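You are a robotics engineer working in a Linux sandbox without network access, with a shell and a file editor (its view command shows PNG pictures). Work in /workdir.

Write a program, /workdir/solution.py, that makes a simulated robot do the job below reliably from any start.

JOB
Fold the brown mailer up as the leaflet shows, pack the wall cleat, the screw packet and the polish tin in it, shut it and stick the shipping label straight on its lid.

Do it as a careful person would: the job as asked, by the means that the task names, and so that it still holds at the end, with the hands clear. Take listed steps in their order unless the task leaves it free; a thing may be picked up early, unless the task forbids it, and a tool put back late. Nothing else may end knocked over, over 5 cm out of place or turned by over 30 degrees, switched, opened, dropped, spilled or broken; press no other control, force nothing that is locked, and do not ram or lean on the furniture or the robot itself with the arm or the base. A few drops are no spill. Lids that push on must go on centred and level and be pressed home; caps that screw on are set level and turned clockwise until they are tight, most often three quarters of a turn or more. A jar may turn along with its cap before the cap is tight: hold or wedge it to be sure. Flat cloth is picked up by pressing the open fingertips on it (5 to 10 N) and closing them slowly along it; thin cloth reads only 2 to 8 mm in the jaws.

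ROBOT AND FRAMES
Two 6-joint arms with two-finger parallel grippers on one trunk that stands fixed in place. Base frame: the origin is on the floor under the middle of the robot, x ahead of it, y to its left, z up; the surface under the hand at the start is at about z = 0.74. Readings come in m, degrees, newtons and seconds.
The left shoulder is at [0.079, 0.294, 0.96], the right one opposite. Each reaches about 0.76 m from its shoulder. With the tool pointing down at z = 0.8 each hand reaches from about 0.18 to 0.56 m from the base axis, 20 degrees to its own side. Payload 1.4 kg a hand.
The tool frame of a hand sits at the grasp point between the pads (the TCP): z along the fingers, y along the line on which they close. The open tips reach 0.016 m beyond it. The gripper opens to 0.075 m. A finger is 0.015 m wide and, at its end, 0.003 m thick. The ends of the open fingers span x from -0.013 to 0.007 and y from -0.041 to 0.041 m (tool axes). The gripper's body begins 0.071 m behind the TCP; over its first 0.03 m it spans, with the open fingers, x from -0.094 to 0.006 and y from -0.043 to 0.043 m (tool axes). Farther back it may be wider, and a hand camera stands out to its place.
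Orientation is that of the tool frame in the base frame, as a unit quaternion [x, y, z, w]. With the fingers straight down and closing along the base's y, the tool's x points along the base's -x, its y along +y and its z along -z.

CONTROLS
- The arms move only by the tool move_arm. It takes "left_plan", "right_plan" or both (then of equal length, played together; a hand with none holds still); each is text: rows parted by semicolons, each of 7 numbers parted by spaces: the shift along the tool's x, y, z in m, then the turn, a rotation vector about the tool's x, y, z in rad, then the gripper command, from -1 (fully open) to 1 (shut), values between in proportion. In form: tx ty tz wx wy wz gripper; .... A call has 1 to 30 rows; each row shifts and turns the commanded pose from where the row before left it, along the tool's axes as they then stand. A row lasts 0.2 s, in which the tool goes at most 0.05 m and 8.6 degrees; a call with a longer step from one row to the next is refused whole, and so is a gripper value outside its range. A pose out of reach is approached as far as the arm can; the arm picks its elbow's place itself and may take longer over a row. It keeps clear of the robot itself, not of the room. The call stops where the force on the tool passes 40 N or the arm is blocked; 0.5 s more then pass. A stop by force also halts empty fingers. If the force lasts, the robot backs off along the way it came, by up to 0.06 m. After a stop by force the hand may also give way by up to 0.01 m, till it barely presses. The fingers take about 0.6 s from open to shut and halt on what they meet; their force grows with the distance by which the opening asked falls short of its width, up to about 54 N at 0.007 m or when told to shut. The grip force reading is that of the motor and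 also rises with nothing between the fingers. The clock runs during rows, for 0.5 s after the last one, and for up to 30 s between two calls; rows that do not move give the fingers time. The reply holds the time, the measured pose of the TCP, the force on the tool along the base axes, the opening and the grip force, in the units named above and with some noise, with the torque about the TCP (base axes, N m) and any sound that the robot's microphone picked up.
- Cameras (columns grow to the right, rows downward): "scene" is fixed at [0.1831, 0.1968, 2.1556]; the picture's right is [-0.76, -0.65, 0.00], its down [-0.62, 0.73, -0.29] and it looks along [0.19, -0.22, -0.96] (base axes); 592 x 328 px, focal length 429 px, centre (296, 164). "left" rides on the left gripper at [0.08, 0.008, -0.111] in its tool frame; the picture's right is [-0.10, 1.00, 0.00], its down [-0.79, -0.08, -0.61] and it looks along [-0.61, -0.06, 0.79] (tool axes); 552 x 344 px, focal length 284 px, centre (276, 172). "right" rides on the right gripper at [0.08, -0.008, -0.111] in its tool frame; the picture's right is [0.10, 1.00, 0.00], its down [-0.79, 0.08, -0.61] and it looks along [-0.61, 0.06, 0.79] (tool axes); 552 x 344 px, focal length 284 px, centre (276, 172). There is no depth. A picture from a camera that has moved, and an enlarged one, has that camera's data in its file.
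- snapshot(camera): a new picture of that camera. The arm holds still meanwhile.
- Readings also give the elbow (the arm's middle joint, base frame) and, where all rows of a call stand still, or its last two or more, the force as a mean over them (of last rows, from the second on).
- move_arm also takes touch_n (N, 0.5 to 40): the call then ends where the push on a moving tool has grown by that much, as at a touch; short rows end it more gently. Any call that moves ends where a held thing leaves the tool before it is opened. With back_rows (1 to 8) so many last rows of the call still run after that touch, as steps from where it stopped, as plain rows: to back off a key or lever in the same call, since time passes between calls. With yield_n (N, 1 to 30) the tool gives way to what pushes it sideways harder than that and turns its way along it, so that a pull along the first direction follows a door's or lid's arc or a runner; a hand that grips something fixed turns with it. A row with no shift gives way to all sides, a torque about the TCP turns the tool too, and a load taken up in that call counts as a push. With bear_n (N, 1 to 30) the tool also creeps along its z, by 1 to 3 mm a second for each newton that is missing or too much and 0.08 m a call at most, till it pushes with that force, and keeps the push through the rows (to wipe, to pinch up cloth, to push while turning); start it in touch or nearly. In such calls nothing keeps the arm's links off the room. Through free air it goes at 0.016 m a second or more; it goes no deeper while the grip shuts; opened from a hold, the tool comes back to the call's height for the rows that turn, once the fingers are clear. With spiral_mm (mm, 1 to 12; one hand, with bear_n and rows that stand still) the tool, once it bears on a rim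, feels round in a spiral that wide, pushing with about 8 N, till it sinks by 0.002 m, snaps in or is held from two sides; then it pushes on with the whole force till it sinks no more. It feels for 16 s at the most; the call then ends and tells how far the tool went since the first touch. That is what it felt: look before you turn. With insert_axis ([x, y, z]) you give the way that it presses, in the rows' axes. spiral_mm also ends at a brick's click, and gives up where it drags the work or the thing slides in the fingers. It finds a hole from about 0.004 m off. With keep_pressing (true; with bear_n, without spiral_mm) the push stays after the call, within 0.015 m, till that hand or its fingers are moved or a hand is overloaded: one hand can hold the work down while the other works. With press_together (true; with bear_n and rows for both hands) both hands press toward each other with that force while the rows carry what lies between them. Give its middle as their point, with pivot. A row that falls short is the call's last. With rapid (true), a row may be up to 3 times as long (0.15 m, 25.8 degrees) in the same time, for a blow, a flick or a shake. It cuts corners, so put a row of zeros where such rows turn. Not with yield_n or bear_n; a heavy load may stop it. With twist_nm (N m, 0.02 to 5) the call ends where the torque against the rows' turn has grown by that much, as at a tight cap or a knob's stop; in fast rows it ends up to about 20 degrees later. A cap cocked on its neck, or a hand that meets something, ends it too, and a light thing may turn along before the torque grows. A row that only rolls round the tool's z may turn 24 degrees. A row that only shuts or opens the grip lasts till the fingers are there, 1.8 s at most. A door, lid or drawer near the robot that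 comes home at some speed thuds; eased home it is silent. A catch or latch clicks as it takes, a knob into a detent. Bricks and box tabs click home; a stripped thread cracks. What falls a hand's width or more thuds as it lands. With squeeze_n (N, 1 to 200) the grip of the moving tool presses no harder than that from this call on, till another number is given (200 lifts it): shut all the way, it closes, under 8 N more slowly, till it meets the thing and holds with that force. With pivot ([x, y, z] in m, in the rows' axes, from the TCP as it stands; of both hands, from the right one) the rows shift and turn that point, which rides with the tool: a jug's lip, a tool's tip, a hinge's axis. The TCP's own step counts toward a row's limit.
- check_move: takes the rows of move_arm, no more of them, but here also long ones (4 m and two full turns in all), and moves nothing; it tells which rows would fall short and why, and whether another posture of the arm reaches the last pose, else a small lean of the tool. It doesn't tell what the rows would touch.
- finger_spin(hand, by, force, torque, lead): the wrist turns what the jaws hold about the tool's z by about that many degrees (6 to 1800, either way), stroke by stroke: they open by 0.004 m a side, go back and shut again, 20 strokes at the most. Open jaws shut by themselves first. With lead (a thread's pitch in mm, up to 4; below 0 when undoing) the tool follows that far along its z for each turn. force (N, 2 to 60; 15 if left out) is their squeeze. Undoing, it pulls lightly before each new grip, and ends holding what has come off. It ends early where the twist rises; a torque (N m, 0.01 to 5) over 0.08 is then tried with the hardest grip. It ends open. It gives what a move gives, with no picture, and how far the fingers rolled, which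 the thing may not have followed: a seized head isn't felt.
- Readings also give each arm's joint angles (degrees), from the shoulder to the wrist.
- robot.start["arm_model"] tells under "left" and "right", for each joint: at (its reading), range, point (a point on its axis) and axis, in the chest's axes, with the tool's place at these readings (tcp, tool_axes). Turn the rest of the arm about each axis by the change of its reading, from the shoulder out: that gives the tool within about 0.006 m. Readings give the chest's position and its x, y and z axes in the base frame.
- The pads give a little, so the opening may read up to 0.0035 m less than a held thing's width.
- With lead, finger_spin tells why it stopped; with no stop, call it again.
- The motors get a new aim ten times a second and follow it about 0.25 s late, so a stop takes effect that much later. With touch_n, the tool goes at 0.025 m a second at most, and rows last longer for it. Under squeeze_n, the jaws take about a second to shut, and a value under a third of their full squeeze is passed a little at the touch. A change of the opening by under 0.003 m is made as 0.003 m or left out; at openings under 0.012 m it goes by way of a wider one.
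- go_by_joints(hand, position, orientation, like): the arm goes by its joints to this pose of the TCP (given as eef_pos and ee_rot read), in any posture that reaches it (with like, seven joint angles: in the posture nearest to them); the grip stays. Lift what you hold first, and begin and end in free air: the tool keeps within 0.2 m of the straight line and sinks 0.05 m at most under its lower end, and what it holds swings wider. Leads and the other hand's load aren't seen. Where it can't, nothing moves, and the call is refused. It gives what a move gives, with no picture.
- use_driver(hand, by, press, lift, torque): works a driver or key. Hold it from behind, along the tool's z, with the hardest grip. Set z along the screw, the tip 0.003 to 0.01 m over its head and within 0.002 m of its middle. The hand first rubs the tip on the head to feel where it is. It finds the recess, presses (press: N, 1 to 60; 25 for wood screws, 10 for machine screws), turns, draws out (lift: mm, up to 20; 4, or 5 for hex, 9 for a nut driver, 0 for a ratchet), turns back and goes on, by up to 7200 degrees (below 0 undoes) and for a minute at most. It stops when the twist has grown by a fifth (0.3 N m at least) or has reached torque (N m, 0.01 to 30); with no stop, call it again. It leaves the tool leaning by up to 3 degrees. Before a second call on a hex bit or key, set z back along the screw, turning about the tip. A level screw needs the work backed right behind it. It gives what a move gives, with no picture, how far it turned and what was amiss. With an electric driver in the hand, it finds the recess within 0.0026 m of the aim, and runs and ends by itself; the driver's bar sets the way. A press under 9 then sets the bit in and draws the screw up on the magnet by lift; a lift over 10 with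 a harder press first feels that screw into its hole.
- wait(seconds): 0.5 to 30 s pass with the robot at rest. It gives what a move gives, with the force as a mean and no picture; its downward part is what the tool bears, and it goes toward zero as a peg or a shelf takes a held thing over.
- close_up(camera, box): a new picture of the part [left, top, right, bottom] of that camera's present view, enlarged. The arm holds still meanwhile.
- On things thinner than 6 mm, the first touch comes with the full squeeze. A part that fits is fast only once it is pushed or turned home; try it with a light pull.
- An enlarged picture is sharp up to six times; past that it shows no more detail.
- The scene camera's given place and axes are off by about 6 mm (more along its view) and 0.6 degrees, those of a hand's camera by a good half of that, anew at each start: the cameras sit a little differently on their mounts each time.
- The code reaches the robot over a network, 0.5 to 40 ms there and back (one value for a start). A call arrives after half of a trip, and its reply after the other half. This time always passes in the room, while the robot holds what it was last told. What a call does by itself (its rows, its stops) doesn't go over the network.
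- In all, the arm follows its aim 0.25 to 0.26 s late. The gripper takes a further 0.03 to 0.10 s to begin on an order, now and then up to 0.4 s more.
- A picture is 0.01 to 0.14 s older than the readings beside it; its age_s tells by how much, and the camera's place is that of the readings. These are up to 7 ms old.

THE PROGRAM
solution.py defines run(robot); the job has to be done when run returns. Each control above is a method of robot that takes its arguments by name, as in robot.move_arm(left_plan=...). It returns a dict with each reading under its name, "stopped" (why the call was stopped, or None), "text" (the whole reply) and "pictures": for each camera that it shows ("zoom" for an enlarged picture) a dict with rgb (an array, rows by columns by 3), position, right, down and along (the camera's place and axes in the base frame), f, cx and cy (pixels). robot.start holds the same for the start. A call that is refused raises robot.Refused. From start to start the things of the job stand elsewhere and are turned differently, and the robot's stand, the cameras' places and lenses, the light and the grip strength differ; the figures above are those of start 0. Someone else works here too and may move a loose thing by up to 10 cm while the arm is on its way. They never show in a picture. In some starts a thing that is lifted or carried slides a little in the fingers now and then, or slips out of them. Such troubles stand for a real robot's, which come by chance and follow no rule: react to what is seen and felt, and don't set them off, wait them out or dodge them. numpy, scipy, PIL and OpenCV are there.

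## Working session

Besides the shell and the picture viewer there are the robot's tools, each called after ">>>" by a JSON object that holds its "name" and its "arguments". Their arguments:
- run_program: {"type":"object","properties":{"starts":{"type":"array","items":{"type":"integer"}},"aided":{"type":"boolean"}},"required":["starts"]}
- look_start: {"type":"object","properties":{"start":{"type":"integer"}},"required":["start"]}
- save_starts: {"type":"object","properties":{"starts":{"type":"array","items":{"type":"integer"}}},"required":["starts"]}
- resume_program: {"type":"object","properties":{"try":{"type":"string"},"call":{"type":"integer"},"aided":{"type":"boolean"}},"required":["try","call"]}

Start 0 reads:
time_s: 0.0
left_eef_pos: [0.3465, 0.1921, 0.9555]
left_ee_rot: [0.005, 1.0, 0.0, 0.004]
left_contact_force: [-1.2, 0.5, -0.2]
left_ft_torque: [-0.02, -0.01, -0.03]
left_grip_width: 0.0749
left_finger_force: 0.1
left_joint angles: [18.2, 16.4, 0.0, 91.3, 71.9, 90.1, 17.6]
left_elbow: [0.1502, 0.2699, 1.213]
right_eef_pos: [0.3093, -0.1264, 0.9558]
right_ee_rot: [-0.005, 1.0, 0.005, 0.002]
right_contact_force: [-0.1, 0.0, 0.1]
right_ft_torque: [0.01, -0.01, 0.0]
right_grip_width: 0.0749
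right_finger_force: 0.0
right_joint angles: [30.5, 14.9, 0.0, 93.2, 71.5, 89.6, 29.9]
right_elbow: [0.1356, -0.2551, 1.215]
chest position: [0.0001, 0.0001, 0.9599]
chest axes: [[1.0, -0.0002, 0.0], [0.0002, 1.0, 0.0], [0.0, 0.0, 1.0]]
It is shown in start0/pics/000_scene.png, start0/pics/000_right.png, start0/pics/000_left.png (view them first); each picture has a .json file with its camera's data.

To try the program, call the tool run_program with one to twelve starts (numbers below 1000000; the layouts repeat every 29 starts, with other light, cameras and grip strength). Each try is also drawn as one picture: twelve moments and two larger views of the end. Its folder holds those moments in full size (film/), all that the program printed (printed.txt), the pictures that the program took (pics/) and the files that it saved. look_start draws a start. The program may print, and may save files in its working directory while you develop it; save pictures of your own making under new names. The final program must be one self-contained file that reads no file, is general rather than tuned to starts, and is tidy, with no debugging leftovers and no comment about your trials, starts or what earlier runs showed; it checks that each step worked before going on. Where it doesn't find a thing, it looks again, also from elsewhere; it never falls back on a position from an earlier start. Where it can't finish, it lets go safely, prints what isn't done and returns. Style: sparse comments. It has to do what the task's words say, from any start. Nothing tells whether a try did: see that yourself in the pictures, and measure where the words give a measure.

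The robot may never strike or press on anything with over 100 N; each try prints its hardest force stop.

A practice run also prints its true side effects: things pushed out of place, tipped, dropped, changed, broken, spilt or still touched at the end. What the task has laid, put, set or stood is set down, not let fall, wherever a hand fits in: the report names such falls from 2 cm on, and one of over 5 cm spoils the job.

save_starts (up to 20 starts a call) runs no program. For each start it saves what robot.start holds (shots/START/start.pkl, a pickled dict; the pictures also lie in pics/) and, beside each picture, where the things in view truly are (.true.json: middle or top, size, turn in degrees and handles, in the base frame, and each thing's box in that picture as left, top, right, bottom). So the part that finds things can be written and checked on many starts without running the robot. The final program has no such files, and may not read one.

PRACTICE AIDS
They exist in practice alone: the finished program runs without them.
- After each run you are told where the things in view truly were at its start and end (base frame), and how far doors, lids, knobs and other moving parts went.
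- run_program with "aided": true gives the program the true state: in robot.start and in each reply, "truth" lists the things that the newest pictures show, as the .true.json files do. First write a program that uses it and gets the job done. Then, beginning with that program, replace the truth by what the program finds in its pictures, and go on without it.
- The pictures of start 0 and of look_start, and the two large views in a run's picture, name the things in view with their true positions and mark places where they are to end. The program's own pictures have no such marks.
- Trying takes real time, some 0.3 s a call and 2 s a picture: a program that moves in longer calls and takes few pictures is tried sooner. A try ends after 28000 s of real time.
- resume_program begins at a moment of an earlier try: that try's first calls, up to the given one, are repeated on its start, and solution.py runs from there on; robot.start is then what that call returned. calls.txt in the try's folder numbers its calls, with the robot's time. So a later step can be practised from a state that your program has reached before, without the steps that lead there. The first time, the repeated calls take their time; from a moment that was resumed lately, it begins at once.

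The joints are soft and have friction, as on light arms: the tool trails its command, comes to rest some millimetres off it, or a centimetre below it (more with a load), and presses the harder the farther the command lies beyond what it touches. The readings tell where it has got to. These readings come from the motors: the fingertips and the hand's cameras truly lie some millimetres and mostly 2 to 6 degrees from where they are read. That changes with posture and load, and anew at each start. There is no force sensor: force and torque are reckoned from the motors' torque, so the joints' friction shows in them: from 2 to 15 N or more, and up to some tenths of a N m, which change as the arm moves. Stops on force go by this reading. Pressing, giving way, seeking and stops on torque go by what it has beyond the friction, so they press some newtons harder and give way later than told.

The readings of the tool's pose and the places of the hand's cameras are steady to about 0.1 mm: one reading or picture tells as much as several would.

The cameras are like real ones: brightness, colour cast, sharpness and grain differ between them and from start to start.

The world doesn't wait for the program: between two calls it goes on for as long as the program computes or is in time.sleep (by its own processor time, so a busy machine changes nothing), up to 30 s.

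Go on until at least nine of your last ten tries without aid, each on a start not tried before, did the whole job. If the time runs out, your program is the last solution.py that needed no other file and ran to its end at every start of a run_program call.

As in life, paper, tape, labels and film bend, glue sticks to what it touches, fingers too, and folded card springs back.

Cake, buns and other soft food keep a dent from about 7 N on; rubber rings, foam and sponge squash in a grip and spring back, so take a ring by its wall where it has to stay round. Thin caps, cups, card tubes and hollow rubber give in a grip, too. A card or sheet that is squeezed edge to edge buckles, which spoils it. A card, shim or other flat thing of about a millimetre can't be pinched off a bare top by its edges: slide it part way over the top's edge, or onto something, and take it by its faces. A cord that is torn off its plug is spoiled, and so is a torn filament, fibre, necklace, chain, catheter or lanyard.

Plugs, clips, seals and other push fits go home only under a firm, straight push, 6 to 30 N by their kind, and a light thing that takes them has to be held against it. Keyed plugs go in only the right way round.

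```bash
cd /workdir && ls -laR . | head -50 && cat start0/pics/*.json
```

```text
.:
total 16
drwxr-xr-x  4 agent agent 4096 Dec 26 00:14 .
drwxr-xr-x 22 root  root  4096 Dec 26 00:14 ..
drwxr-xr-x  2 agent agent 4096 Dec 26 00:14 pics
drwxr-xr-x  3 agent agent 4096 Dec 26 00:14 start0

./pics:
total 8
drwxr-xr-x 2 agent agent 4096 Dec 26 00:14 .
drwxr-xr-x 4 agent agent 4096 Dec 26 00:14 ..

./start0:
total 12
drwxr-xr-x 3 agent agent 4096 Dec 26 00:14 .
drwxr-xr-x 4 agent agent 4096 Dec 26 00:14 ..
drwxr-xr-x 2 agent agent 4096 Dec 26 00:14 pics

./start0/pics:
total 908
drwxr-xr-x 2 agent agent   4096 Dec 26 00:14 .
drwxr-xr-x 3 agent agent   4096 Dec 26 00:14 ..
-rw-r--r-- 1 agent agent    197 Jan  1  1970 000_left.json
-rw-r--r-- 1 agent agent 297383 Jan  1  1970 000_left.png
-rw-r--r-- 1 agent agent    196 Jan  1  1970 000_right.json
-rw-r--r-- 1 agent agent 281852 Jan  1  1970 000_right.png
-rw-r--r-- 1 agent agent    198 Jan  1  1970 000_scene.json
-rw-r--r-- 1 agent agent 326665 Jan  1  1970 000_scene.png
{"position": [0.2653, 0.201, 1.0658], "right": [0.107, 0.9942, 0.0005], "down": [0.7806, -0.0842, 0.6195], "along": [0.6159, -0.0658, -0.7851], "f": 284.1, "cx": 276.0, "cy": 172.0, "age_s": 0.035}{"position": [0.2299, -0.1379, 1.066], "right": [-0.108, 0.9941, 0.0108], "down": [0.7835, 0.0785, 0.6164], "along": [0.6119, 0.075, -0.7873], "f": 284.1, "cx": 276.0, "cy": 172.0, "age_s": 0.038}{"position": [0.1831, 0.1968, 2.1556], "right": [-0.7604, -0.6494, 0.0], "down": [-0.6207, 0.7268, -0.2941], "along": [0.191, -0.2237, -0.9558], "f": 428.6, "cx": 296.0, "cy": 164.0, "age_s": 0.087}
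```

View /workdir/start0/pics/000_scene.png

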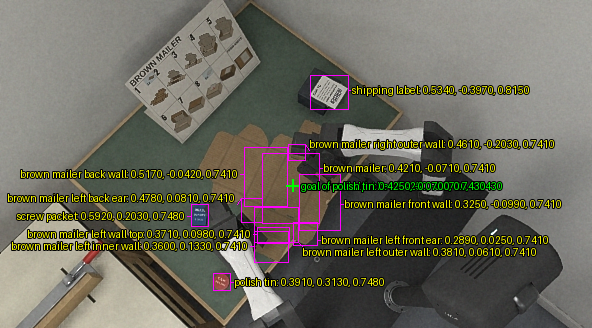

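View /workdir/start0/pics/000_right.png

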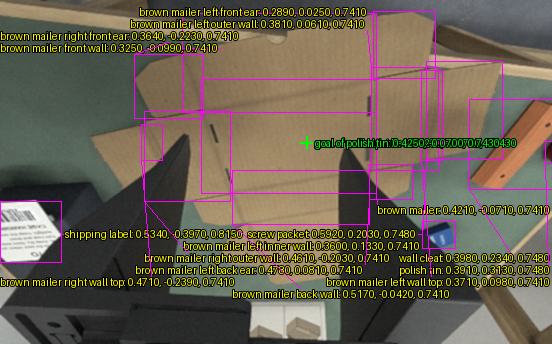

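View /workdir/start0/pics/000_left.png

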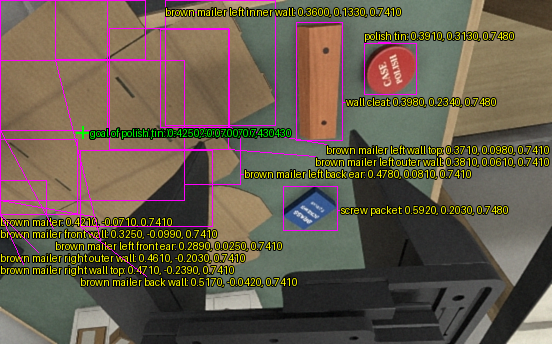

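>>> {"name": "save_starts", "arguments": {"starts": [0,1,2,3,4,5,6,7,8,9,10,11,12,13,14,15,16,17,18,19]}}

```text
shots/0: start.pkl, pics/000_scene.true.json, pics/000_right.true.json, pics/000_left.true.json
shots/1: start.pkl, pics/000_scene.true.json, pics/000_right.true.json, pics/000_left.true.json
shots/2: start.pkl, pics/000_scene.true.json, pics/000_right.true.json, pics/000_left.true.json
shots/3: start.pkl, pics/000_scene.true.json, pics/000_right.true.json, pics/000_left.true.json
shots/4: start.pkl, pics/000_scene.true.json, pics/000_right.true.json, pics/000_left.true.json
shots/5: start.pkl, pics/000_scene.true.json, pics/000_right.true.json, pics/000_left.true.json
shots/6: start.pkl, pics/000_scene.true.json, pics/000_right.true.json, pics/000_left.true.json
shots/7: start.pkl, pics/000_scene.true.json, pics/000_right.true.json, pics/000_left.true.json
shots/8: start.pkl, pics/000_scene.true.json, pics/000_right.true.json, pics/000_left.true.json
shots/9: start.pkl, pics/000_scene.true.json, pics/000_right.true.json, pics/000_left.true.json
shots/10: start.pkl, pics/000_scene.true.json, pics/000_right.true.json, pics/000_left.true.json
shots/11: start.pkl, pics/000_scene.true.json, pics/000_right.true.json, pics/000_left.true.json
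shots/12: start.pkl, pics/000_scene.true.json, pics/000_right.true.json, pics/000_left.true.json
shots/13: start.pkl, pics/000_scene.true.json, pics/000_right.true.json, pics/000_left.true.json
shots/14: start.pkl, pics/000_scene.true.json, pics/000_right.true.json, pics/000_left.true.json
shots/15: start.pkl, pics/000_scene.true.json, pics/000_right.true.json, pics/000_left.true.json
shots/16: start.pkl, pics/000_scene.true.json, pics/000_right.true.json, pics/000_left.true.json
shots/17: start.pkl, pics/000_scene.true.json, pics/000_right.true.json, pics/000_left.true.json
shots/18: start.pkl, pics/000_scene.true.json, pics/000_right.true.json, pics/000_left.true.json
shots/19: start.pkl, pics/000_scene.true.json, pics/000_right.true.json, pics/000_left.true.json
```

```bash
cd /workdir && nproc && free -g && python3 --version && pip list 2>/dev/null | head -50
```

```text
2
               total        used        free      shared  buff/cache   available
Mem:               3           0           3           0           0           3
Swap:              0           0           0
Python 3.13.15
```

```bash
cd /workdir && ls -R shots/0 && python3 -c "
import json,pickle
for c in ['scene','left','right']:
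    d=json.load(open(f'shots/0/pics/000_{c}.true.json'))
    print(c)
    for x in (d if isinstance(d,list) else d.items()): print('  ',x)
s=pickle.load(open('shots/0/start.pkl','rb'))
for k,v in s.items():
    if k!='pictures': print(k,':',v)
import numpy, scipy, cv2, PIL
print(numpy.__version__, scipy.__version__, cv2.__version__, PIL.__version__)
"; python3 -c "import matplotlib; print(matplotlib.__version__)"; which gcc g++ ffmpeg
```

```text
shots/0:
pics
start.pkl

shots/0/pics:
000_left.json
000_left.png
000_left.true.json
000_right.json
000_right.png
000_right.true.json
000_scene.json
000_scene.png
000_scene.true.json
scene
   ('time_s', 0.0)
   ('things', [{'name': 'brown mailer', 'centre': [0.421, -0.071, 0.741], 'size': [0.206, 0.131, 0.003], 'yaw': -73.0, 'tilt': 0, 'foot_top_z': [0.74, 0.743], 'box': [262, 153, 319, 223]}, {'name': 'wall cleat', 'centre': [0.398, 0.234, 0.748], 'size': [0.044, 0.13, 0.016], 'yaw': -96.0, 'tilt': 0, 'foot_top_z': [0.74, 0.756]}, {'name': 'brown mailer inside', 'top': [0.425, -0.07, 0.743], 'size': [0.162, 0.104], 'yaw': -73.0}, {'name': 'screw packet', 'centre': [0.592, 0.203, 0.748], 'size': [0.048, 0.07, 0.016], 'yaw': -143.0, 'tilt': 0, 'foot_top_z': [0.74, 0.756], 'box': [191, 204, 208, 226]}, {'name': 'polish tin', 'centre': [0.391, 0.313, 0.748], 'size': [0.052, 0.052, 0.016], 'yaw': -163.0, 'tilt': 0, 'foot_top_z': [0.74, 0.756], 'box': [213, 273, 230, 290]}, {'name': 'shipping label', 'centre': [0.534, -0.397, 0.815], 'size': [0.092, 0.1, 0.0], 'yaw': -81.0, 'tilt': 0, 'foot_top_z': [0.814, 0.816], 'box': [310, 75, 348, 109]}, {'name': 'brown mailer front wall', 'centre': [0.325, -0.099, 0.741], 'moves': 'turns', 'axis': [-0.29, 0.96, 0.0], 'pivot': [0.358, -0.09, 0.741], 'now': 0.0, 'shut_open': [90.0, 0.0], 'box':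 [299, 174, 340, 230]}, {'name': 'brown mailer left inner wall', 'centre': [0.36, 0.133, 0.741], 'handles': [[0.352, 0.159, 0.741]], 'moves': 'turns', 'axis': [0.96, 0.29, 0.0], 'pivot': [0.37, 0.101, 0.741], 'now': 0.0, 'shut_open': [90.0, 0.0], 'box': [254, 231, 288, 262]}, {'name': 'brown mailer left wall top', 'centre': [0.371, 0.098, 0.741], 'moves': 'turns', 'axis': [0.96, 0.29, 0.0], 'pivot': [0.372, 0.094, 0.741], 'now': 0.0, 'shut_open': [90.0, 0.0], 'box': [257, 227, 289, 243]}, {'name': 'brown mailer right front ear', 'centre': [0.364, -0.223, 0.741], 'handles': [[0.374, -0.245, 0.741]], 'moves': 'turns', 'axis': [-0.96, -0.29, 0.0], 'pivot': [0.353, -0.195, 0.741], 'now': -0.0, 'shut_open': [90.0, 0.0]}, {'name': 'brown mailer left outer wall', 'centre': [0.381, 0.061, 0.741], 'moves': 'turns', 'axis': [0.96, 0.29, 0.0], 'pivot': [0.391, 0.028, 0.741], 'now': 0.0, 'shut_open': [90.0, 0.0], 'box': [254, 207, 298, 242]}, {'name': 'brown mailer left front ear', 'centre': [0.289, 0.025, 0.741], 'handles': [[0.286, 0.049, 0.741]], 'moves': 'turns', 'axis': [0.96, 0.29, 0.0], 'pivot': [0.296, -0.004, 0.741], 'now': -0.0, 'shut_open': [90.0, 0.0], 'box': [293, 222, 317, 245]}, {'name': 'brown mailer right outer wall', 'centre': [0.461, -0.203, 0.741], 'moves': 'turns', 'axis': [-0.96, -0.29, 0.0], 'pivot': [0.451, -0.17, 0.741], 'now': 0.0, 'shut_open': [90.0, 0.0], 'box': [288, 144, 305, 160]}, {'name': 'brown mailer left back ear', 'centre': [0.478, 0.081, 0.741], 'handles': [[0.468, 0.103, 0.741]], 'moves': 'turns', 'axis': [0.96, 0.29, 0.0], 'pivot': [0.489, 0.054, 0.741], 'now': 0.0, 'shut_open': [90.0, 0.0], 'box': [241, 198, 262, 222]}, {'name': 'brown mailer right wall top', 'centre': [0.471, -0.239, 0.741], 'moves': 'turns', 'axis': [-0.96, -0.29, 0.0], 'pivot':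 [0.47, -0.236, 0.741], 'now': 0.0, 'shut_open': [90.0, 0.0]}, {'name': 'brown mailer back wall', 'centre': [0.517, -0.042, 0.741], 'moves': 'turns', 'axis': [0.29, -0.96, 0.0], 'pivot': [0.484, -0.052, 0.741], 'now': -0.0, 'shut_open': [90.0, 0.0], 'box': [244, 147, 287, 206]}])
left
   ('time_s', 0.0)
   ('things', [{'name': 'brown mailer', 'centre': [0.421, -0.071, 0.741], 'size': [0.206, 0.131, 0.003], 'yaw': -73.0, 'tilt': 0, 'foot_top_z': [0.74, 0.743], 'box': [0, 60, 184, 200]}, {'name': 'wall cleat', 'centre': [0.398, 0.234, 0.748], 'size': [0.044, 0.13, 0.016], 'yaw': -96.0, 'tilt': 0, 'foot_top_z': [0.74, 0.756], 'box': [296, 22, 342, 140]}, {'name': 'brown mailer inside', 'top': [0.425, -0.07, 0.743], 'size': [0.162, 0.104], 'yaw': -73.0}, {'name': 'screw packet', 'centre': [0.592, 0.203, 0.748], 'size': [0.048, 0.07, 0.016], 'yaw': -143.0, 'tilt': 0, 'foot_top_z': [0.74, 0.756], 'box': [283, 186, 337, 230]}, {'name': 'polish tin', 'centre': [0.391, 0.313, 0.748], 'size': [0.052, 0.052, 0.016], 'yaw': -163.0, 'tilt': 0, 'foot_top_z': [0.74, 0.756], 'box': [364, 43, 416, 94]}, {'name': 'shipping label', 'centre': [0.534, -0.397, 0.815], 'size': [0.092, 0.1, 0.0], 'yaw': -81.0, 'tilt': 0, 'foot_top_z': [0.814, 0.816]}, {'name': 'brown mailer front wall', 'centre': [0.325, -0.099, 0.741], 'moves': 'turns', 'axis': [-0.29, 0.96, 0.0], 'pivot': [0.358, -0.09, 0.741], 'now': 0.0, 'shut_open': [90.0, 0.0], 'box': [0, 0, 107, 130]}, {'name': 'brown mailer left inner wall', 'centre': [0.36, 0.133, 0.741], 'handles': [[0.352, 0.159, 0.741]], 'moves': 'turns', 'axis': [0.96, 0.29, 0.0], 'pivot': [0.37, 0.101, 0.741], 'now': 0.0, 'shut_open': [90.0, 0.0], 'box': [165, 0, 275, 125]}, {'name': 'brown mailer left wall top', 'centre': [0.371, 0.098, 0.741], 'moves': 'turns',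 'axis': [0.96, 0.29, 0.0], 'pivot': [0.372, 0.094, 0.741], 'now': 0.0, 'shut_open': [90.0, 0.0], 'box': [160, 29, 229, 127]}, {'name': 'brown mailer right front ear', 'centre': [0.364, -0.223, 0.741], 'handles': [[0.374, -0.245, 0.741]], 'moves': 'turns', 'axis': [-0.96, -0.29, 0.0], 'pivot': [0.353, -0.195, 0.741], 'now': -0.0, 'shut_open': [90.0, 0.0]}, {'name': 'brown mailer left outer wall', 'centre': [0.381, 0.061, 0.741], 'moves': 'turns', 'axis': [0.96, 0.29, 0.0], 'pivot': [0.391, 0.028, 0.741], 'now': 0.0, 'shut_open': [90.0, 0.0], 'box': [109, 28, 228, 149]}, {'name': 'brown mailer left front ear', 'centre': [0.289, 0.025, 0.741], 'handles': [[0.286, 0.049, 0.741]], 'moves': 'turns', 'axis': [0.96, 0.29, 0.0], 'pivot': [0.296, -0.004, 0.741], 'now': -0.0, 'shut_open': [90.0, 0.0], 'box': [55, 0, 145, 59]}, {'name': 'brown mailer right outer wall', 'centre': [0.461, -0.203, 0.741], 'moves': 'turns', 'axis': [-0.96, -0.29, 0.0], 'pivot': [0.451, -0.17, 0.741], 'now': 0.0, 'shut_open': [90.0, 0.0], 'box': [0, 139, 77, 214]}, {'name': 'brown mailer left back ear', 'centre': [0.478, 0.081, 0.741], 'handles': [[0.468, 0.103, 0.741]], 'moves': 'turns', 'axis': [0.96, 0.29, 0.0], 'pivot': [0.489, 0.054, 0.741], 'now': 0.0, 'shut_open': [90.0, 0.0], 'box': [184, 135, 240, 184]}, {'name': 'brown mailer right wall top', 'centre': [0.471, -0.239, 0.741], 'moves': 'turns', 'axis': [-0.96, -0.29, 0.0], 'pivot': [0.47, -0.236, 0.741], 'now': 0.0, 'shut_open': [90.0, 0.0], 'box': [0, 180, 46, 214]}, {'name': 'brown mailer back wall', 'centre': [0.517, -0.042, 0.741], 'moves': 'turns', 'axis': [0.29, -0.96, 0.0], 'pivot': [0.484, -0.052, 0.741], 'now': -0.0, 'shut_open': [90.0, 0.0], 'box': [80, 150, 212, 226]}])
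right
   ('time_s', 0.0)
   ('things', [{'name': 'brown mailer', 'centre': [0.421, -0.071, 0.741], 'size': [0.206, 0.131, 0.003], 'yaw': -73.0, 'tilt': 0, 'foot_top_z': [0.74, 0.743], 'box': [201, 79, 376, 193]}, {'name': 'wall cleat', 'centre': [0.398, 0.234, 0.748], 'size': [0.044, 0.13, 0.016], 'yaw': -96.0, 'tilt': 0, 'foot_top_z': [0.74, 0.756], 'box': [469, 99, 552, 189]}, {'name': 'brown mailer inside', 'top': [0.425, -0.07, 0.743], 'size': [0.162, 0.104], 'yaw': -73.0}, {'name': 'screw packet', 'centre': [0.592, 0.203, 0.748], 'size': [0.048, 0.07, 0.016], 'yaw': -143.0, 'tilt': 0, 'foot_top_z': [0.74, 0.756], 'box': [422, 221, 455, 248]}, {'name': 'polish tin', 'centre': [0.391, 0.313, 0.748], 'size': [0.052, 0.052, 0.016], 'yaw': -163.0, 'tilt': 0, 'foot_top_z': [0.74, 0.756], 'box': [545, 141, 552, 163]}, {'name': 'shipping label', 'centre': [0.534, -0.397, 0.815], 'size': [0.092, 0.1, 0.0], 'yaw': -81.0, 'tilt': 0, 'foot_top_z': [0.814, 0.816], 'box': [0, 201, 61, 262]}, {'name': 'brown mailer front wall', 'centre': [0.325, -0.099, 0.741], 'moves': 'turns', 'axis': [-0.29, 0.96, 0.0], 'pivot': [0.358, -0.09, 0.741], 'now': 0.0, 'shut_open': [90.0, 0.0], 'box': [182, 13, 376, 112]}, {'name': 'brown mailer left inner wall', 'centre': [0.36, 0.133, 0.741], 'handles': [[0.352, 0.159, 0.741]], 'moves': 'turns', 'axis': [0.96, 0.29, 0.0], 'pivot': [0.37, 0.101, 0.741], 'now': 0.0, 'shut_open': [90.0, 0.0], 'box': [426, 61, 502, 159]}, {'name': 'brown mailer left wall top', 'centre': [0.371, 0.098, 0.741], 'moves': 'turns', 'axis': [0.96, 0.29, 0.0], 'pivot': [0.372, 0.094, 0.741], 'now': 0.0, 'shut_open': [90.0, 0.0], 'box': [421, 70, 442, 160]}, {'name': 'brown mailer right front ear', 'centre': [0.364, -0.223, 0.741], 'handles': [[0.374, -0.245, 0.741]], 'moves':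 'turns', 'axis': [-0.96, -0.29, 0.0], 'pivot': [0.353, -0.195, 0.741], 'now': -0.0, 'shut_open': [90.0, 0.0], 'box': [134, 54, 203, 118]}, {'name': 'brown mailer left outer wall', 'centre': [0.381, 0.061, 0.741], 'moves': 'turns', 'axis': [0.96, 0.29, 0.0], 'pivot': [0.391, 0.028, 0.741], 'now': 0.0, 'shut_open': [90.0, 0.0], 'box': [371, 67, 438, 170]}, {'name': 'brown mailer left front ear', 'centre': [0.289, 0.025, 0.741], 'handles': [[0.286, 0.049, 0.741]], 'moves': 'turns', 'axis': [0.96, 0.29, 0.0], 'pivot': [0.296, -0.004, 0.741], 'now': -0.0, 'shut_open': [90.0, 0.0], 'box': [373, 11, 435, 78]}, {'name': 'brown mailer right outer wall', 'centre': [0.461, -0.203, 0.741], 'moves': 'turns', 'axis': [-0.96, -0.29, 0.0], 'pivot': [0.451, -0.17, 0.741], 'now': 0.0, 'shut_open': [90.0, 0.0], 'box': [144, 111, 230, 201]}, {'name': 'brown mailer left back ear', 'centre': [0.478, 0.081, 0.741], 'handles': [[0.468, 0.103, 0.741]], 'moves': 'turns', 'axis': [0.96, 0.29, 0.0], 'pivot': [0.489, 0.054, 0.741], 'now': 0.0, 'shut_open': [90.0, 0.0], 'box': [369, 164, 412, 199]}, {'name': 'brown mailer right wall top', 'centre': [0.471, -0.239, 0.741], 'moves': 'turns', 'axis': [-0.96, -0.29, 0.0], 'pivot': [0.47, -0.236, 0.741], 'now': 0.0, 'shut_open': [90.0, 0.0], 'box': [141, 124, 162, 160]}, {'name': 'brown mailer back wall', 'centre': [0.517, -0.042, 0.741], 'moves': 'turns', 'axis': [0.29, -0.96, 0.0], 'pivot': [0.484, -0.052, 0.741], 'now': -0.0, 'shut_open': [90.0, 0.0], 'box': [232, 170, 369, 224]}])
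stopped : None
text : time_s: 0.0
left_eef_pos: [0.3465, 0.1921, 0.9555]
left_ee_rot: [0.005, 1.0, 0.0, 0.004]
left_contact_force: [-1.2, 0.5, -0.2]
left_ft_torque: [-0.02, -0.01, -0.03]
left_grip_width: 0.0749
left_finger_force: 0.1
left_joint angles: [18.2, 16.4, 0.0, 91.3, 71.9, 90.1, 17.6]
left_elbow: [0.1502, 0.2699, 1.213]
right_eef_pos: [0.3093, -0.1264, 0.9558]
right_ee_rot: [-0.005, 1.0, 0.005, 0.002]
right_contact_force: [-0.1, 0.0, 0.1]
right_ft_torque: [0.01, -0.01, 0.0]
right_grip_width: 0.0749
right_finger_force: 0.0
right_joint angles: [30.5, 14.9, 0.0, 93.2, 71.5, 89.6, 29.9]
right_elbow: [0.1356, -0.2551, 1.215]
chest position: [0.0001, 0.0001, 0.9599]
chest axes: [[1.0, -0.0002, 0.0], [0.0002, 1.0, 0.0], [0.0, 0.0, 1.0]]
time_s : 0.0
left_eef_pos : [0.3465, 0.1921, 0.9555]
left_ee_rot : [0.005, 1.0, 0.0, 0.004]
left_contact_force : [-1.2, 0.5, -0.2]
left_ft_torque : [-0.02, -0.01, -0.03]
left_grip_width : 0.0749
left_finger_force : 0.1
left_joint angles : [18.2, 16.4, 0.0, 91.3, 71.9, 90.1, 17.6]
left_elbow : [0.1502, 0.2699, 1.213]
right_eef_pos : [0.3093, -0.1264, 0.9558]
right_ee_rot : [-0.005, 1.0, 0.005, 0.002]
right_contact_force : [-0.1, 0.0, 0.1]
right_ft_torque : [0.01, -0.01, 0.0]
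right_grip_width : 0.0749
right_finger_force : 0.0
right_joint angles : [30.5, 14.9, 0.0, 93.2, 71.5, 89.6, 29.9]
right_elbow : [0.1356, -0.2551, 1.215]
chest position : [0.0001, 0.0001, 0.9599]
chest axes : [[1.0, -0.0002, 0.0], [0.0002, 1.0, 0.0], [0.0, 0.0, 1.0]]
arm_model : {'left': {'at': [18.19, 16.36, 0.0, 91.31, 71.88, 90.09, 17.64], 'range': [[-148.0, 173.0], [-88.0, 118.0], [0.0, 0.0], [2.0, 175.0], [-88.0, 88.0], [2.0, 178.0], [-118.0, 118.0]], 'point': [[0.06, 0.3, -0.0409], [0.079, 0.2937, 0.0], [0.079, 0.2937, 0.0], [0.1497, 0.2705, 0.2533], [0.3887, 0.1919, 0.2361], [0.4268, 0.1794, 0.1624], [0.3896, 0.1917, 0.1268]], 'axis': [[0.0, 0.0, -1.0], [0.3122, 0.95, 0.0], [0.0, 0.0, 0.0], [0.3122, 0.95, 0.0], [0.3122, 0.95, 0.0], [0.95, -0.3122, 0.0078], [-0.0079, 0.0009, 1.0]], 'slides': [False, False, False, False, False, False, False], 'tcp': [0.3466, 0.1921, -0.0045], 'tool_axes': [[-0.9999, 0.0096, -0.0079], [0.0096, 1.0, -0.0008], [0.0079, -0.0009, -1.0]]}, 'right': {'at': [30.48, 14.89, 0.0, 93.2, 71.45, 89.55, 29.9], 'range': [[-148.0, 173.0], [-88.0, 118.0], [0.0, 0.0], [2.0, 175.0], [-88.0, 88.0], [2.0, 178.0], [-118.0, 118.0]], 'point': [[0.06, -0.3, -0.0409], [0.0772, -0.2898, 0.0], [0.0772, -0.2898, 0.0], [0.1357, -0.2554, 0.2551], [0.3524, -0.1278, 0.2361], [0.387, -0.1075, 0.1624], [0.3531, -0.1272, 0.1268]], 'axis': [[0.0, 0.0, 1.0], [-0.5072, 0.8618, 0.0], [0.0, 0.0, 0.0], [-0.5072, 0.8618, 0.0], [-0.5072, 0.8618, 0.0], [-0.8618, -0.5072, -0.008], [0.003, 0.0108, -0.9999]], 'slides': [False, False, False, False, False, False, False], 'tcp': [0.3095, -0.1262, -0.0043], 'tool_axes': [[-0.9999, -0.0102, -0.0031], [-0.0102, 0.9999, 0.0107], [0.003, 0.0108, -0.9999]]}}
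2.3.5 1.16.1 4.12.0 12.3.0Traceback (most recent call last):
  File "<string>", line 1, in <module>
    import matplotlib; print(matplotlib.__version__)
    ^^^^^^^^^^^^^^^^^
ModuleNotFoundError: No module named 'matplotlib'
which: no gcc in (/usr/local/sbin:/usr/local/bin:/usr/sbin:/usr/bin:/sbin:/bin)
which: no g++ in (/usr/local/sbin:/usr/local/bin:/usr/sbin:/usr/bin:/sbin:/bin)
which: no ffmpeg in (/usr/local/sbin:/usr/local/bin:/usr/sbin:/usr/bin:/sbin:/bin)
```

>>> {"name": "save_starts", "arguments": {"starts": [20,21,22,23,24,25,26,27,28]}}

```text
shots/20: start.pkl, pics/000_scene.true.json, pics/000_right.true.json, pics/000_left.true.json
shots/21: start.pkl, pics/000_scene.true.json, pics/000_right.true.json, pics/000_left.true.json
shots/22: start.pkl, pics/000_scene.true.json, pics/000_right.true.json, pics/000_left.true.json
shots/23: start.pkl, pics/000_scene.true.json, pics/000_right.true.json, pics/000_left.true.json
shots/24: start.pkl, pics/000_scene.true.json, pics/000_right.true.json, pics/000_left.true.json
shots/25: start.pkl, pics/000_scene.true.json, pics/000_right.true.json, pics/000_left.true.json
shots/26: start.pkl, pics/000_scene.true.json, pics/000_right.true.json, pics/000_left.true.json
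shots/27: start.pkl, pics/000_scene.true.json, pics/000_right.true.json, pics/000_left.true.json
shots/28: start.pkl, pics/000_scene.true.json, pics/000_right.true.json, pics/000_left.true.json
```

```bash
cd /workdir && mkdir -p v tools && cat > tools/mont.py <<'E'
import sys,cv2,numpy as np
def mont(files,cols,out,scale=1,labels=None):
    ims=[cv2.imread(f) if isinstance(f,str) else f for f in files]
    ims=[cv2.resize(i,None,fx=scale,fy=scale,interpolation=cv2.INTER_CUBIC if scale>1 else cv2.INTER_AREA) for i in ims]
    h=max(i.shape[0] for i in ims); w=max(i.shape[1] for i in ims)
    rows=(len(ims)+cols-1)//cols
    M=np.zeros((rows*h,cols*w,3),np.uint8)
    for k,i in enumerate(ims):
        r,c=divmod(k,cols)
        M[r*h:r*h+i.shape[0],c*w:c*w+i.shape[1]]=i
        lab=labels[k] if labels else (files[k].replace('/pics','').replace('.png','')[-24:] if isinstance(files[k],str) else str(k))
        cv2.putText(M,lab,(c*w+3,r*h+12),cv2.FONT_HERSHEY_SIMPLEX,0.4,(0,255,255),1)
    cv2.imwrite(out,M)
if __name__=='__main__':
    mont(sys.argv[4:],int(sys.argv[2]),sys.argv[1],float(sys.argv[3]))
E
python3 tools/mont.py v/a.png 3 1 $(for i in 0 1 2 3 4 5 6 7 8 9 10 11; do echo shots/$i/pics/000_scene.png; done)
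python3 - <<'E'
import json,pickle
for i in range(29):
    th={}
    for c in ['scene','left','right']:
        for t in json.load(open(f'/workdir/shots/{i}/pics/000_{c}.true.json'))['things']: th[t['name']]=t
    s=pickle.load(open(f'/workdir/shots/{i}/start.pkl','rb'))
    print(i,' | '.join(f"{n.split()[-1]} {th[n]['centre']} {th[n]['size']} {th[n]['yaw']}" for n in th if 'size' in th[n] and 'centre' in th[n]))
E
```

```text
0 mailer [0.421, -0.071, 0.741] [0.206, 0.131, 0.003] -73.0 | cleat [0.398, 0.234, 0.748] [0.044, 0.13, 0.016] -96.0 | packet [0.592, 0.203, 0.748] [0.048, 0.07, 0.016] -143.0 | tin [0.391, 0.313, 0.748] [0.052, 0.052, 0.016] -163.0 | label [0.534, -0.397, 0.815] [0.092, 0.1, 0.0] -81.0
1 mailer [0.402, 0.041, 0.741] [0.206, 0.131, 0.003] -125.0 | cleat [0.414, 0.364, 0.748] [0.044, 0.13, 0.016] 1.0 | packet [0.501, 0.396, 0.748] [0.048, 0.07, 0.016] -149.0 | tin [0.586, 0.308, 0.748] [0.052, 0.052, 0.016] 84.0 | label [0.479, -0.401, 0.815] [0.092, 0.1, 0.0] -53.0
2 mailer [0.412, -0.055, 0.741] [0.206, 0.131, 0.003] -107.0 | cleat [0.42, 0.284, 0.748] [0.044, 0.13, 0.016] 93.0 | packet [0.62, 0.156, 0.748] [0.048, 0.07, 0.016] -73.0 | tin [0.552, 0.317, 0.748] [0.052, 0.052, 0.016] -98.0 | label [0.49, -0.423, 0.815] [0.092, 0.1, 0.0] -54.0
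3 mailer [0.435, -0.114, 0.741] [0.206, 0.131, 0.003] -63.0 | cleat [0.419, 0.179, 0.748] [0.044, 0.13, 0.016] -112.0 | packet [0.418, 0.289, 0.748] [0.048, 0.07, 0.016] 111.0 | tin [0.552, 0.193, 0.748] [0.052, 0.052, 0.016] 167.0 | label [0.434, -0.47, 0.815] [0.092, 0.1, 0.0] -103.0
4 mailer [0.292, -0.035, 0.741] [0.206, 0.131, 0.003] -84.0 | cleat [0.231, 0.339, 0.748] [0.044, 0.13, 0.016] 93.0 | packet [0.437, 0.225, 0.748] [0.048, 0.07, 0.016] 112.0 | tin [0.393, 0.343, 0.748] [0.052, 0.052, 0.016] -48.0 | label [0.402, -0.331, 0.815] [0.092, 0.1, 0.0] -116.0
5 mailer [0.538, -0.093, 0.741] [0.206, 0.131, 0.003] 80.0 | cleat [0.316, 0.247, 0.748] [0.044, 0.13, 0.016] -172.0 | packet [0.583, 0.277, 0.748] [0.048, 0.07, 0.016] -8.0 | tin [0.479, 0.386, 0.748] [0.052, 0.052, 0.016] 123.0 | label [0.335, -0.348, 0.815] [0.092, 0.1, 0.0] -122.0
6 mailer [0.439, -0.043, 0.741] [0.206, 0.131, 0.003] -123.0 | cleat [0.388, 0.258, 0.748] [0.044, 0.13, 0.016] 148.0 | packet [0.686, 0.08, 0.748] [0.048, 0.07, 0.016] -4.0 | tin [0.572, 0.244, 0.748] [0.052, 0.052, 0.016] -33.0 | label [0.56, -0.459, 0.815] [0.092, 0.1, 0.0] -115.0
7 mailer [0.376, -0.009, 0.741] [0.206, 0.131, 0.003] -108.0 | cleat [0.611, 0.212, 0.748] [0.044, 0.13, 0.016] 127.0 | packet [0.474, 0.35, 0.748] [0.048, 0.07, 0.016] 19.0 | tin [0.328, 0.372, 0.748] [0.052, 0.052, 0.016] 16.0 | label [0.447, -0.383, 0.815] [0.092, 0.1, 0.0] -107.0
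8 mailer [0.543, 0.027, 0.741] [0.206, 0.131, 0.003] 131.0 | cleat [0.387, 0.327, 0.748] [0.044, 0.13, 0.016] 152.0 | packet [0.661, 0.216, 0.748] [0.048, 0.07, 0.016] -34.0 | tin [0.506, 0.339, 0.748] [0.052, 0.052, 0.016] 169.0 | label [0.537, -0.392, 0.815] [0.092, 0.1, 0.0] -74.0
9 mailer [0.383, -0.011, 0.741] [0.206, 0.131, 0.003] -97.0 | cleat [0.359, 0.33, 0.748] [0.044, 0.13, 0.016] -104.0 | packet [0.615, 0.358, 0.748] [0.048, 0.07, 0.016] 31.0 | tin [0.493, 0.355, 0.748] [0.052, 0.052, 0.016] -54.0 | label [0.331, -0.395, 0.815] [0.092, 0.1, 0.0] -73.0
10 mailer [0.388, 0.006, 0.741] [0.206, 0.131, 0.003] -122.0 | cleat [0.347, 0.298, 0.748] [0.044, 0.13, 0.016] 88.0 | packet [0.644, 0.172, 0.748] [0.048, 0.07, 0.016] -167.0 | tin [0.584, 0.317, 0.748] [0.052, 0.052, 0.016] -95.0 | label [0.418, -0.39, 0.815] [0.092, 0.1, 0.0] -94.0
11 mailer [0.49, -0.072, 0.741] [0.206, 0.131, 0.003] 62.0 | cleat [0.38, 0.352, 0.748] [0.044, 0.13, 0.016] 88.0 | packet [0.516, 0.238, 0.748] [0.048, 0.07, 0.016] -106.0 | tin [0.411, 0.249, 0.748] [0.052, 0.052, 0.016] 123.0 | label [0.428, -0.39, 0.815] [0.092, 0.1, 0.0] -64.0 | feeder [0.458, -0.375, 0.777] [0.12, 0.118, 0.075] -64.0
12 mailer [0.356, -0.05, 0.741] [0.206, 0.131, 0.003] -82.0 | cleat [0.343, 0.254, 0.748] [0.044, 0.13, 0.016] 101.0 | packet [0.514, 0.222, 0.748] [0.048, 0.07, 0.016] -135.0 | tin [0.543, 0.364, 0.748] [0.052, 0.052, 0.016] 14.0 | label [0.352, -0.382, 0.815] [0.092, 0.1, 0.0] -80.0
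13 mailer [0.372, -0.091, 0.741] [0.206, 0.131, 0.003] -102.0 | cleat [0.335, 0.272, 0.748] [0.044, 0.13, 0.016] -50.0 | packet [0.613, 0.127, 0.748] [0.048, 0.07, 0.016] 154.0 | tin [0.507, 0.255, 0.748] [0.052, 0.052, 0.016] -177.0 | label [0.498, -0.425, 0.815] [0.092, 0.1, 0.0] -74.0
14 mailer [0.339, 0.052, 0.741] [0.206, 0.131, 0.003] -116.0 | cleat [0.228, 0.311, 0.748] [0.044, 0.13, 0.016] -141.0 | packet [0.509, 0.37, 0.748] [0.048, 0.07, 0.016] -59.0 | tin [0.509, 0.192, 0.748] [0.052, 0.052, 0.016] -177.0 | label [0.248, -0.387, 0.815] [0.092, 0.1, 0.0] -108.0
15 mailer [0.439, -0.01, 0.741] [0.206, 0.131, 0.003] 156.0 | cleat [0.308, 0.269, 0.748] [0.044, 0.13, 0.016] -11.0 | packet [0.612, 0.212, 0.748] [0.048, 0.07, 0.016] 112.0 | tin [0.477, 0.208, 0.748] [0.052, 0.052, 0.016] -41.0 | label [0.397, -0.412, 0.815] [0.092, 0.1, 0.0] -88.0
16 mailer [0.359, -0.008, 0.741] [0.206, 0.131, 0.003] -86.0 | cleat [0.361, 0.336, 0.748] [0.044, 0.13, 0.016] 73.0 | packet [0.631, 0.23, 0.748] [0.048, 0.07, 0.016] -30.0 | tin [0.496, 0.379, 0.748] [0.052, 0.052, 0.016] -11.0 | label [0.49, -0.328, 0.815] [0.092, 0.1, 0.0] -81.0 | feeder [0.522, -0.323, 0.777] [0.12, 0.118, 0.075] -81.0
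17 mailer [0.441, -0.206, 0.741] [0.206, 0.131, 0.003] -98.0 | cleat [0.414, 0.129, 0.748] [0.044, 0.13, 0.016] 72.0 | packet [0.63, -0.005, 0.748] [0.048, 0.07, 0.016] -118.0 | tin [0.658, 0.185, 0.748] [0.052, 0.052, 0.016] -47.0 | label [0.451, -0.588, 0.815] [0.092, 0.1, 0.0] -101.0 | feeder [0.483, -0.594, 0.777] [0.12, 0.118, 0.075] -101.0
18 mailer [0.325, -0.031, 0.741] [0.206, 0.131, 0.003] -113.0 | cleat [0.264, 0.273, 0.748] [0.044, 0.13, 0.016] 13.0 | packet [0.582, 0.302, 0.748] [0.048, 0.07, 0.016] -171.0 | tin [0.461, 0.323, 0.748] [0.052, 0.052, 0.016] 50.0 | label [0.4, -0.392, 0.815] [0.092, 0.1, 0.0] -70.0
19 mailer [0.347, 0.007, 0.741] [0.206, 0.131, 0.003] -119.0 | cleat [0.266, 0.359, 0.748] [0.044, 0.13, 0.016] -53.0 | packet [0.591, 0.237, 0.748] [0.048, 0.07, 0.016] 155.0 | tin [0.472, 0.348, 0.748] [0.052, 0.052, 0.016] -30.0 | label [0.394, -0.358, 0.815] [0.092, 0.1, 0.0] -76.0
20 mailer [0.321, -0.055, 0.741] [0.206, 0.131, 0.003] -95.0 | cleat [0.297, 0.3, 0.748] [0.044, 0.13, 0.016] -31.0 | packet [0.604, 0.186, 0.748] [0.048, 0.07, 0.016] -148.0 | tin [0.421, 0.269, 0.748] [0.052, 0.052, 0.016] 176.0 | label [0.31, -0.445, 0.815] [0.092, 0.1, 0.0] -61.0
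21 mailer [0.38, -0.075, 0.741] [0.206, 0.131, 0.003] -105.0 | cleat [0.368, 0.291, 0.748] [0.044, 0.13, 0.016] -76.0 | packet [0.583, 0.116, 0.748] [0.048, 0.07, 0.016] -13.0 | tin [0.547, 0.244, 0.748] [0.052, 0.052, 0.016] -89.0 | label [0.382, -0.481, 0.815] [0.092, 0.1, 0.0] -90.0
22 mailer [0.515, -0.178, 0.741] [0.206, 0.131, 0.003] -14.0 | cleat [0.331, 0.3, 0.748] [0.044, 0.13, 0.016] -175.0 | packet [0.587, 0.233, 0.748] [0.048, 0.07, 0.016] -179.0 | tin [0.481, 0.326, 0.748] [0.052, 0.052, 0.016] -159.0 | label [0.34, -0.44, 0.815] [0.092, 0.1, 0.0] -67.0
23 mailer [0.253, 0.017, 0.741] [0.206, 0.131, 0.003] -80.0 | cleat [0.333, 0.404, 0.748] [0.044, 0.13, 0.016] 107.0 | packet [0.462, 0.283, 0.748] [0.048, 0.07, 0.016] 176.0 | tin [0.376, 0.279, 0.748] [0.052, 0.052, 0.016] 37.0 | label [0.263, -0.363, 0.815] [0.092, 0.1, 0.0] -118.0
24 mailer [0.387, -0.068, 0.741] [0.206, 0.131, 0.003] -69.0 | cleat [0.297, 0.239, 0.748] [0.044, 0.13, 0.016] -107.0 | packet [0.584, 0.215, 0.748] [0.048, 0.07, 0.016] -124.0 | tin [0.441, 0.295, 0.748] [0.052, 0.052, 0.016] 49.0 | label [0.387, -0.387, 0.815] [0.092, 0.1, 0.0] -110.0
25 mailer [0.318, -0.039, 0.741] [0.206, 0.131, 0.003] -90.0 | cleat [0.315, 0.283, 0.748] [0.044, 0.13, 0.016] -87.0 | packet [0.588, 0.171, 0.748] [0.048, 0.07, 0.016] -44.0 | tin [0.448, 0.265, 0.748] [0.052, 0.052, 0.016] -99.0 | label [0.281, -0.387, 0.815] [0.092, 0.1, 0.0] -102.0
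26 mailer [0.359, 0.016, 0.741] [0.206, 0.131, 0.003] -86.0 | cleat [0.365, 0.353, 0.748] [0.044, 0.13, 0.016] -171.0 | packet [0.623, 0.243, 0.748] [0.048, 0.07, 0.016] -5.0 | tin [0.714, 0.242, 0.748] [0.052, 0.052, 0.016] -8.0 | label [0.333, -0.376, 0.815] [0.092, 0.1, 0.0] -88.0
27 mailer [0.403, 0.02, 0.741] [0.206, 0.131, 0.003] -111.0 | cleat [0.582, 0.336, 0.748] [0.044, 0.13, 0.016] -78.0 | packet [0.66, 0.194, 0.748] [0.048, 0.07, 0.016] 4.0 | tin [0.323, 0.38, 0.748] [0.052, 0.052, 0.016] -65.0 | label [0.343, -0.327, 0.815] [0.092, 0.1, 0.0] -105.0 | feeder [0.375, -0.335, 0.777] [0.12, 0.118, 0.075] -105.0
28 mailer [0.382, 0.006, 0.741] [0.206, 0.131, 0.003] -74.0 | cleat [0.486, 0.312, 0.748] [0.044, 0.13, 0.016] -18.0 | packet [0.605, 0.293, 0.748] [0.048, 0.07, 0.016] 67.0 | tin [0.361, 0.347, 0.748] [0.052, 0.052, 0.016] 170.0 | label [0.484, -0.352, 0.815] [0.092, 0.1, 0.0] -58.0
```

View /workdir/v/a.png

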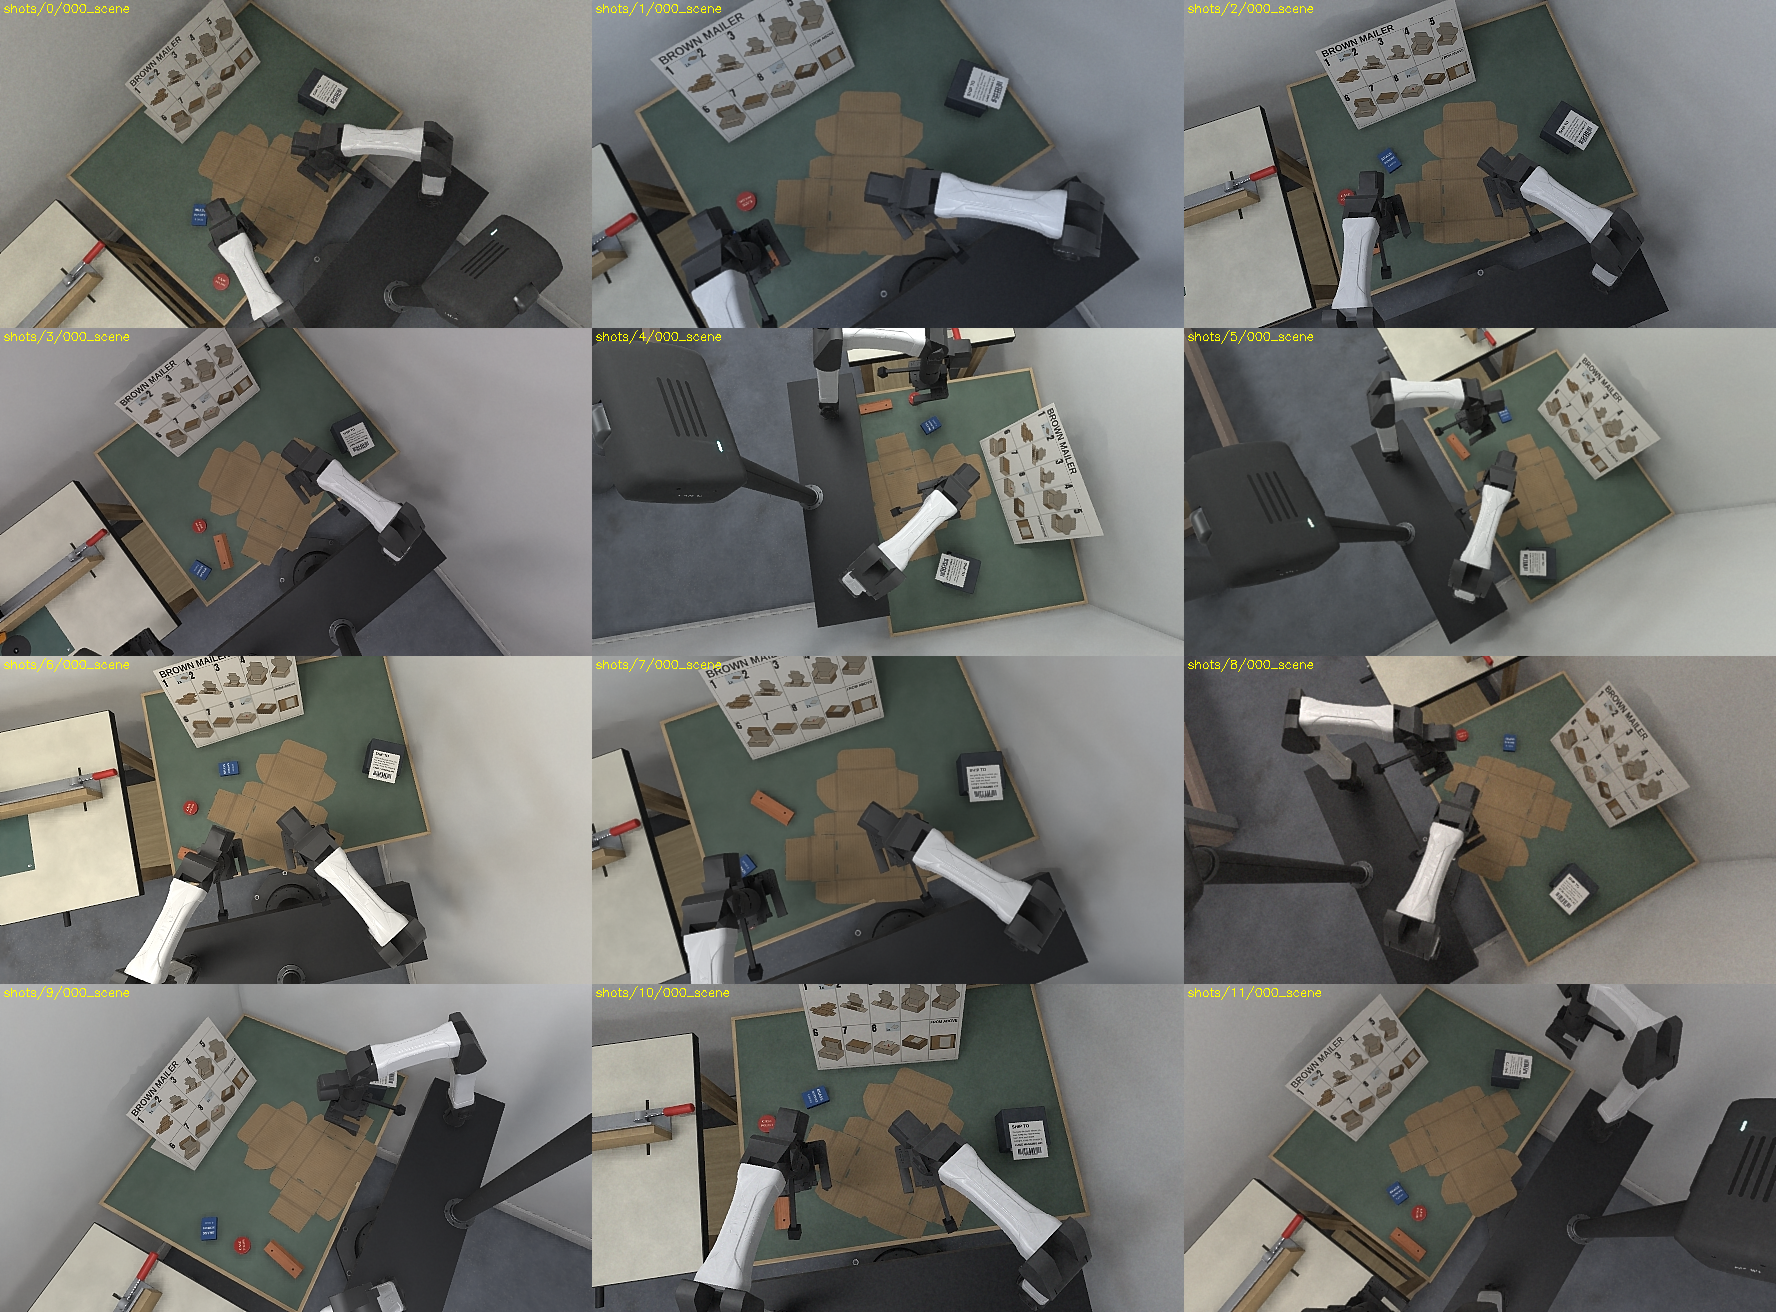

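```bash
cd /workdir && cat > solution.py <<'E'
import numpy as np
def run(robot):
    print({k:(type(v)) for k,v in robot.start.items()})
    print([m for m in dir(robot) if not m.startswith('_')])
    print(robot.start.get('truth'))
    r=robot.close_up(camera='scene',box=[50,0,280,140])
    print(r['text'])
    print({k:{a:(b.shape if a=='rgb' else b) for a,b in v.items()} for k,v in r['pictures'].items()})
    for b in ([55,40,155,100],[100,20,200,80],[160,0,260,60],[90,85,190,145],[170,45,270,105],[180,80,380,260]):
        robot.close_up(camera='scene',box=b)
E
```

```text
(no output)
```

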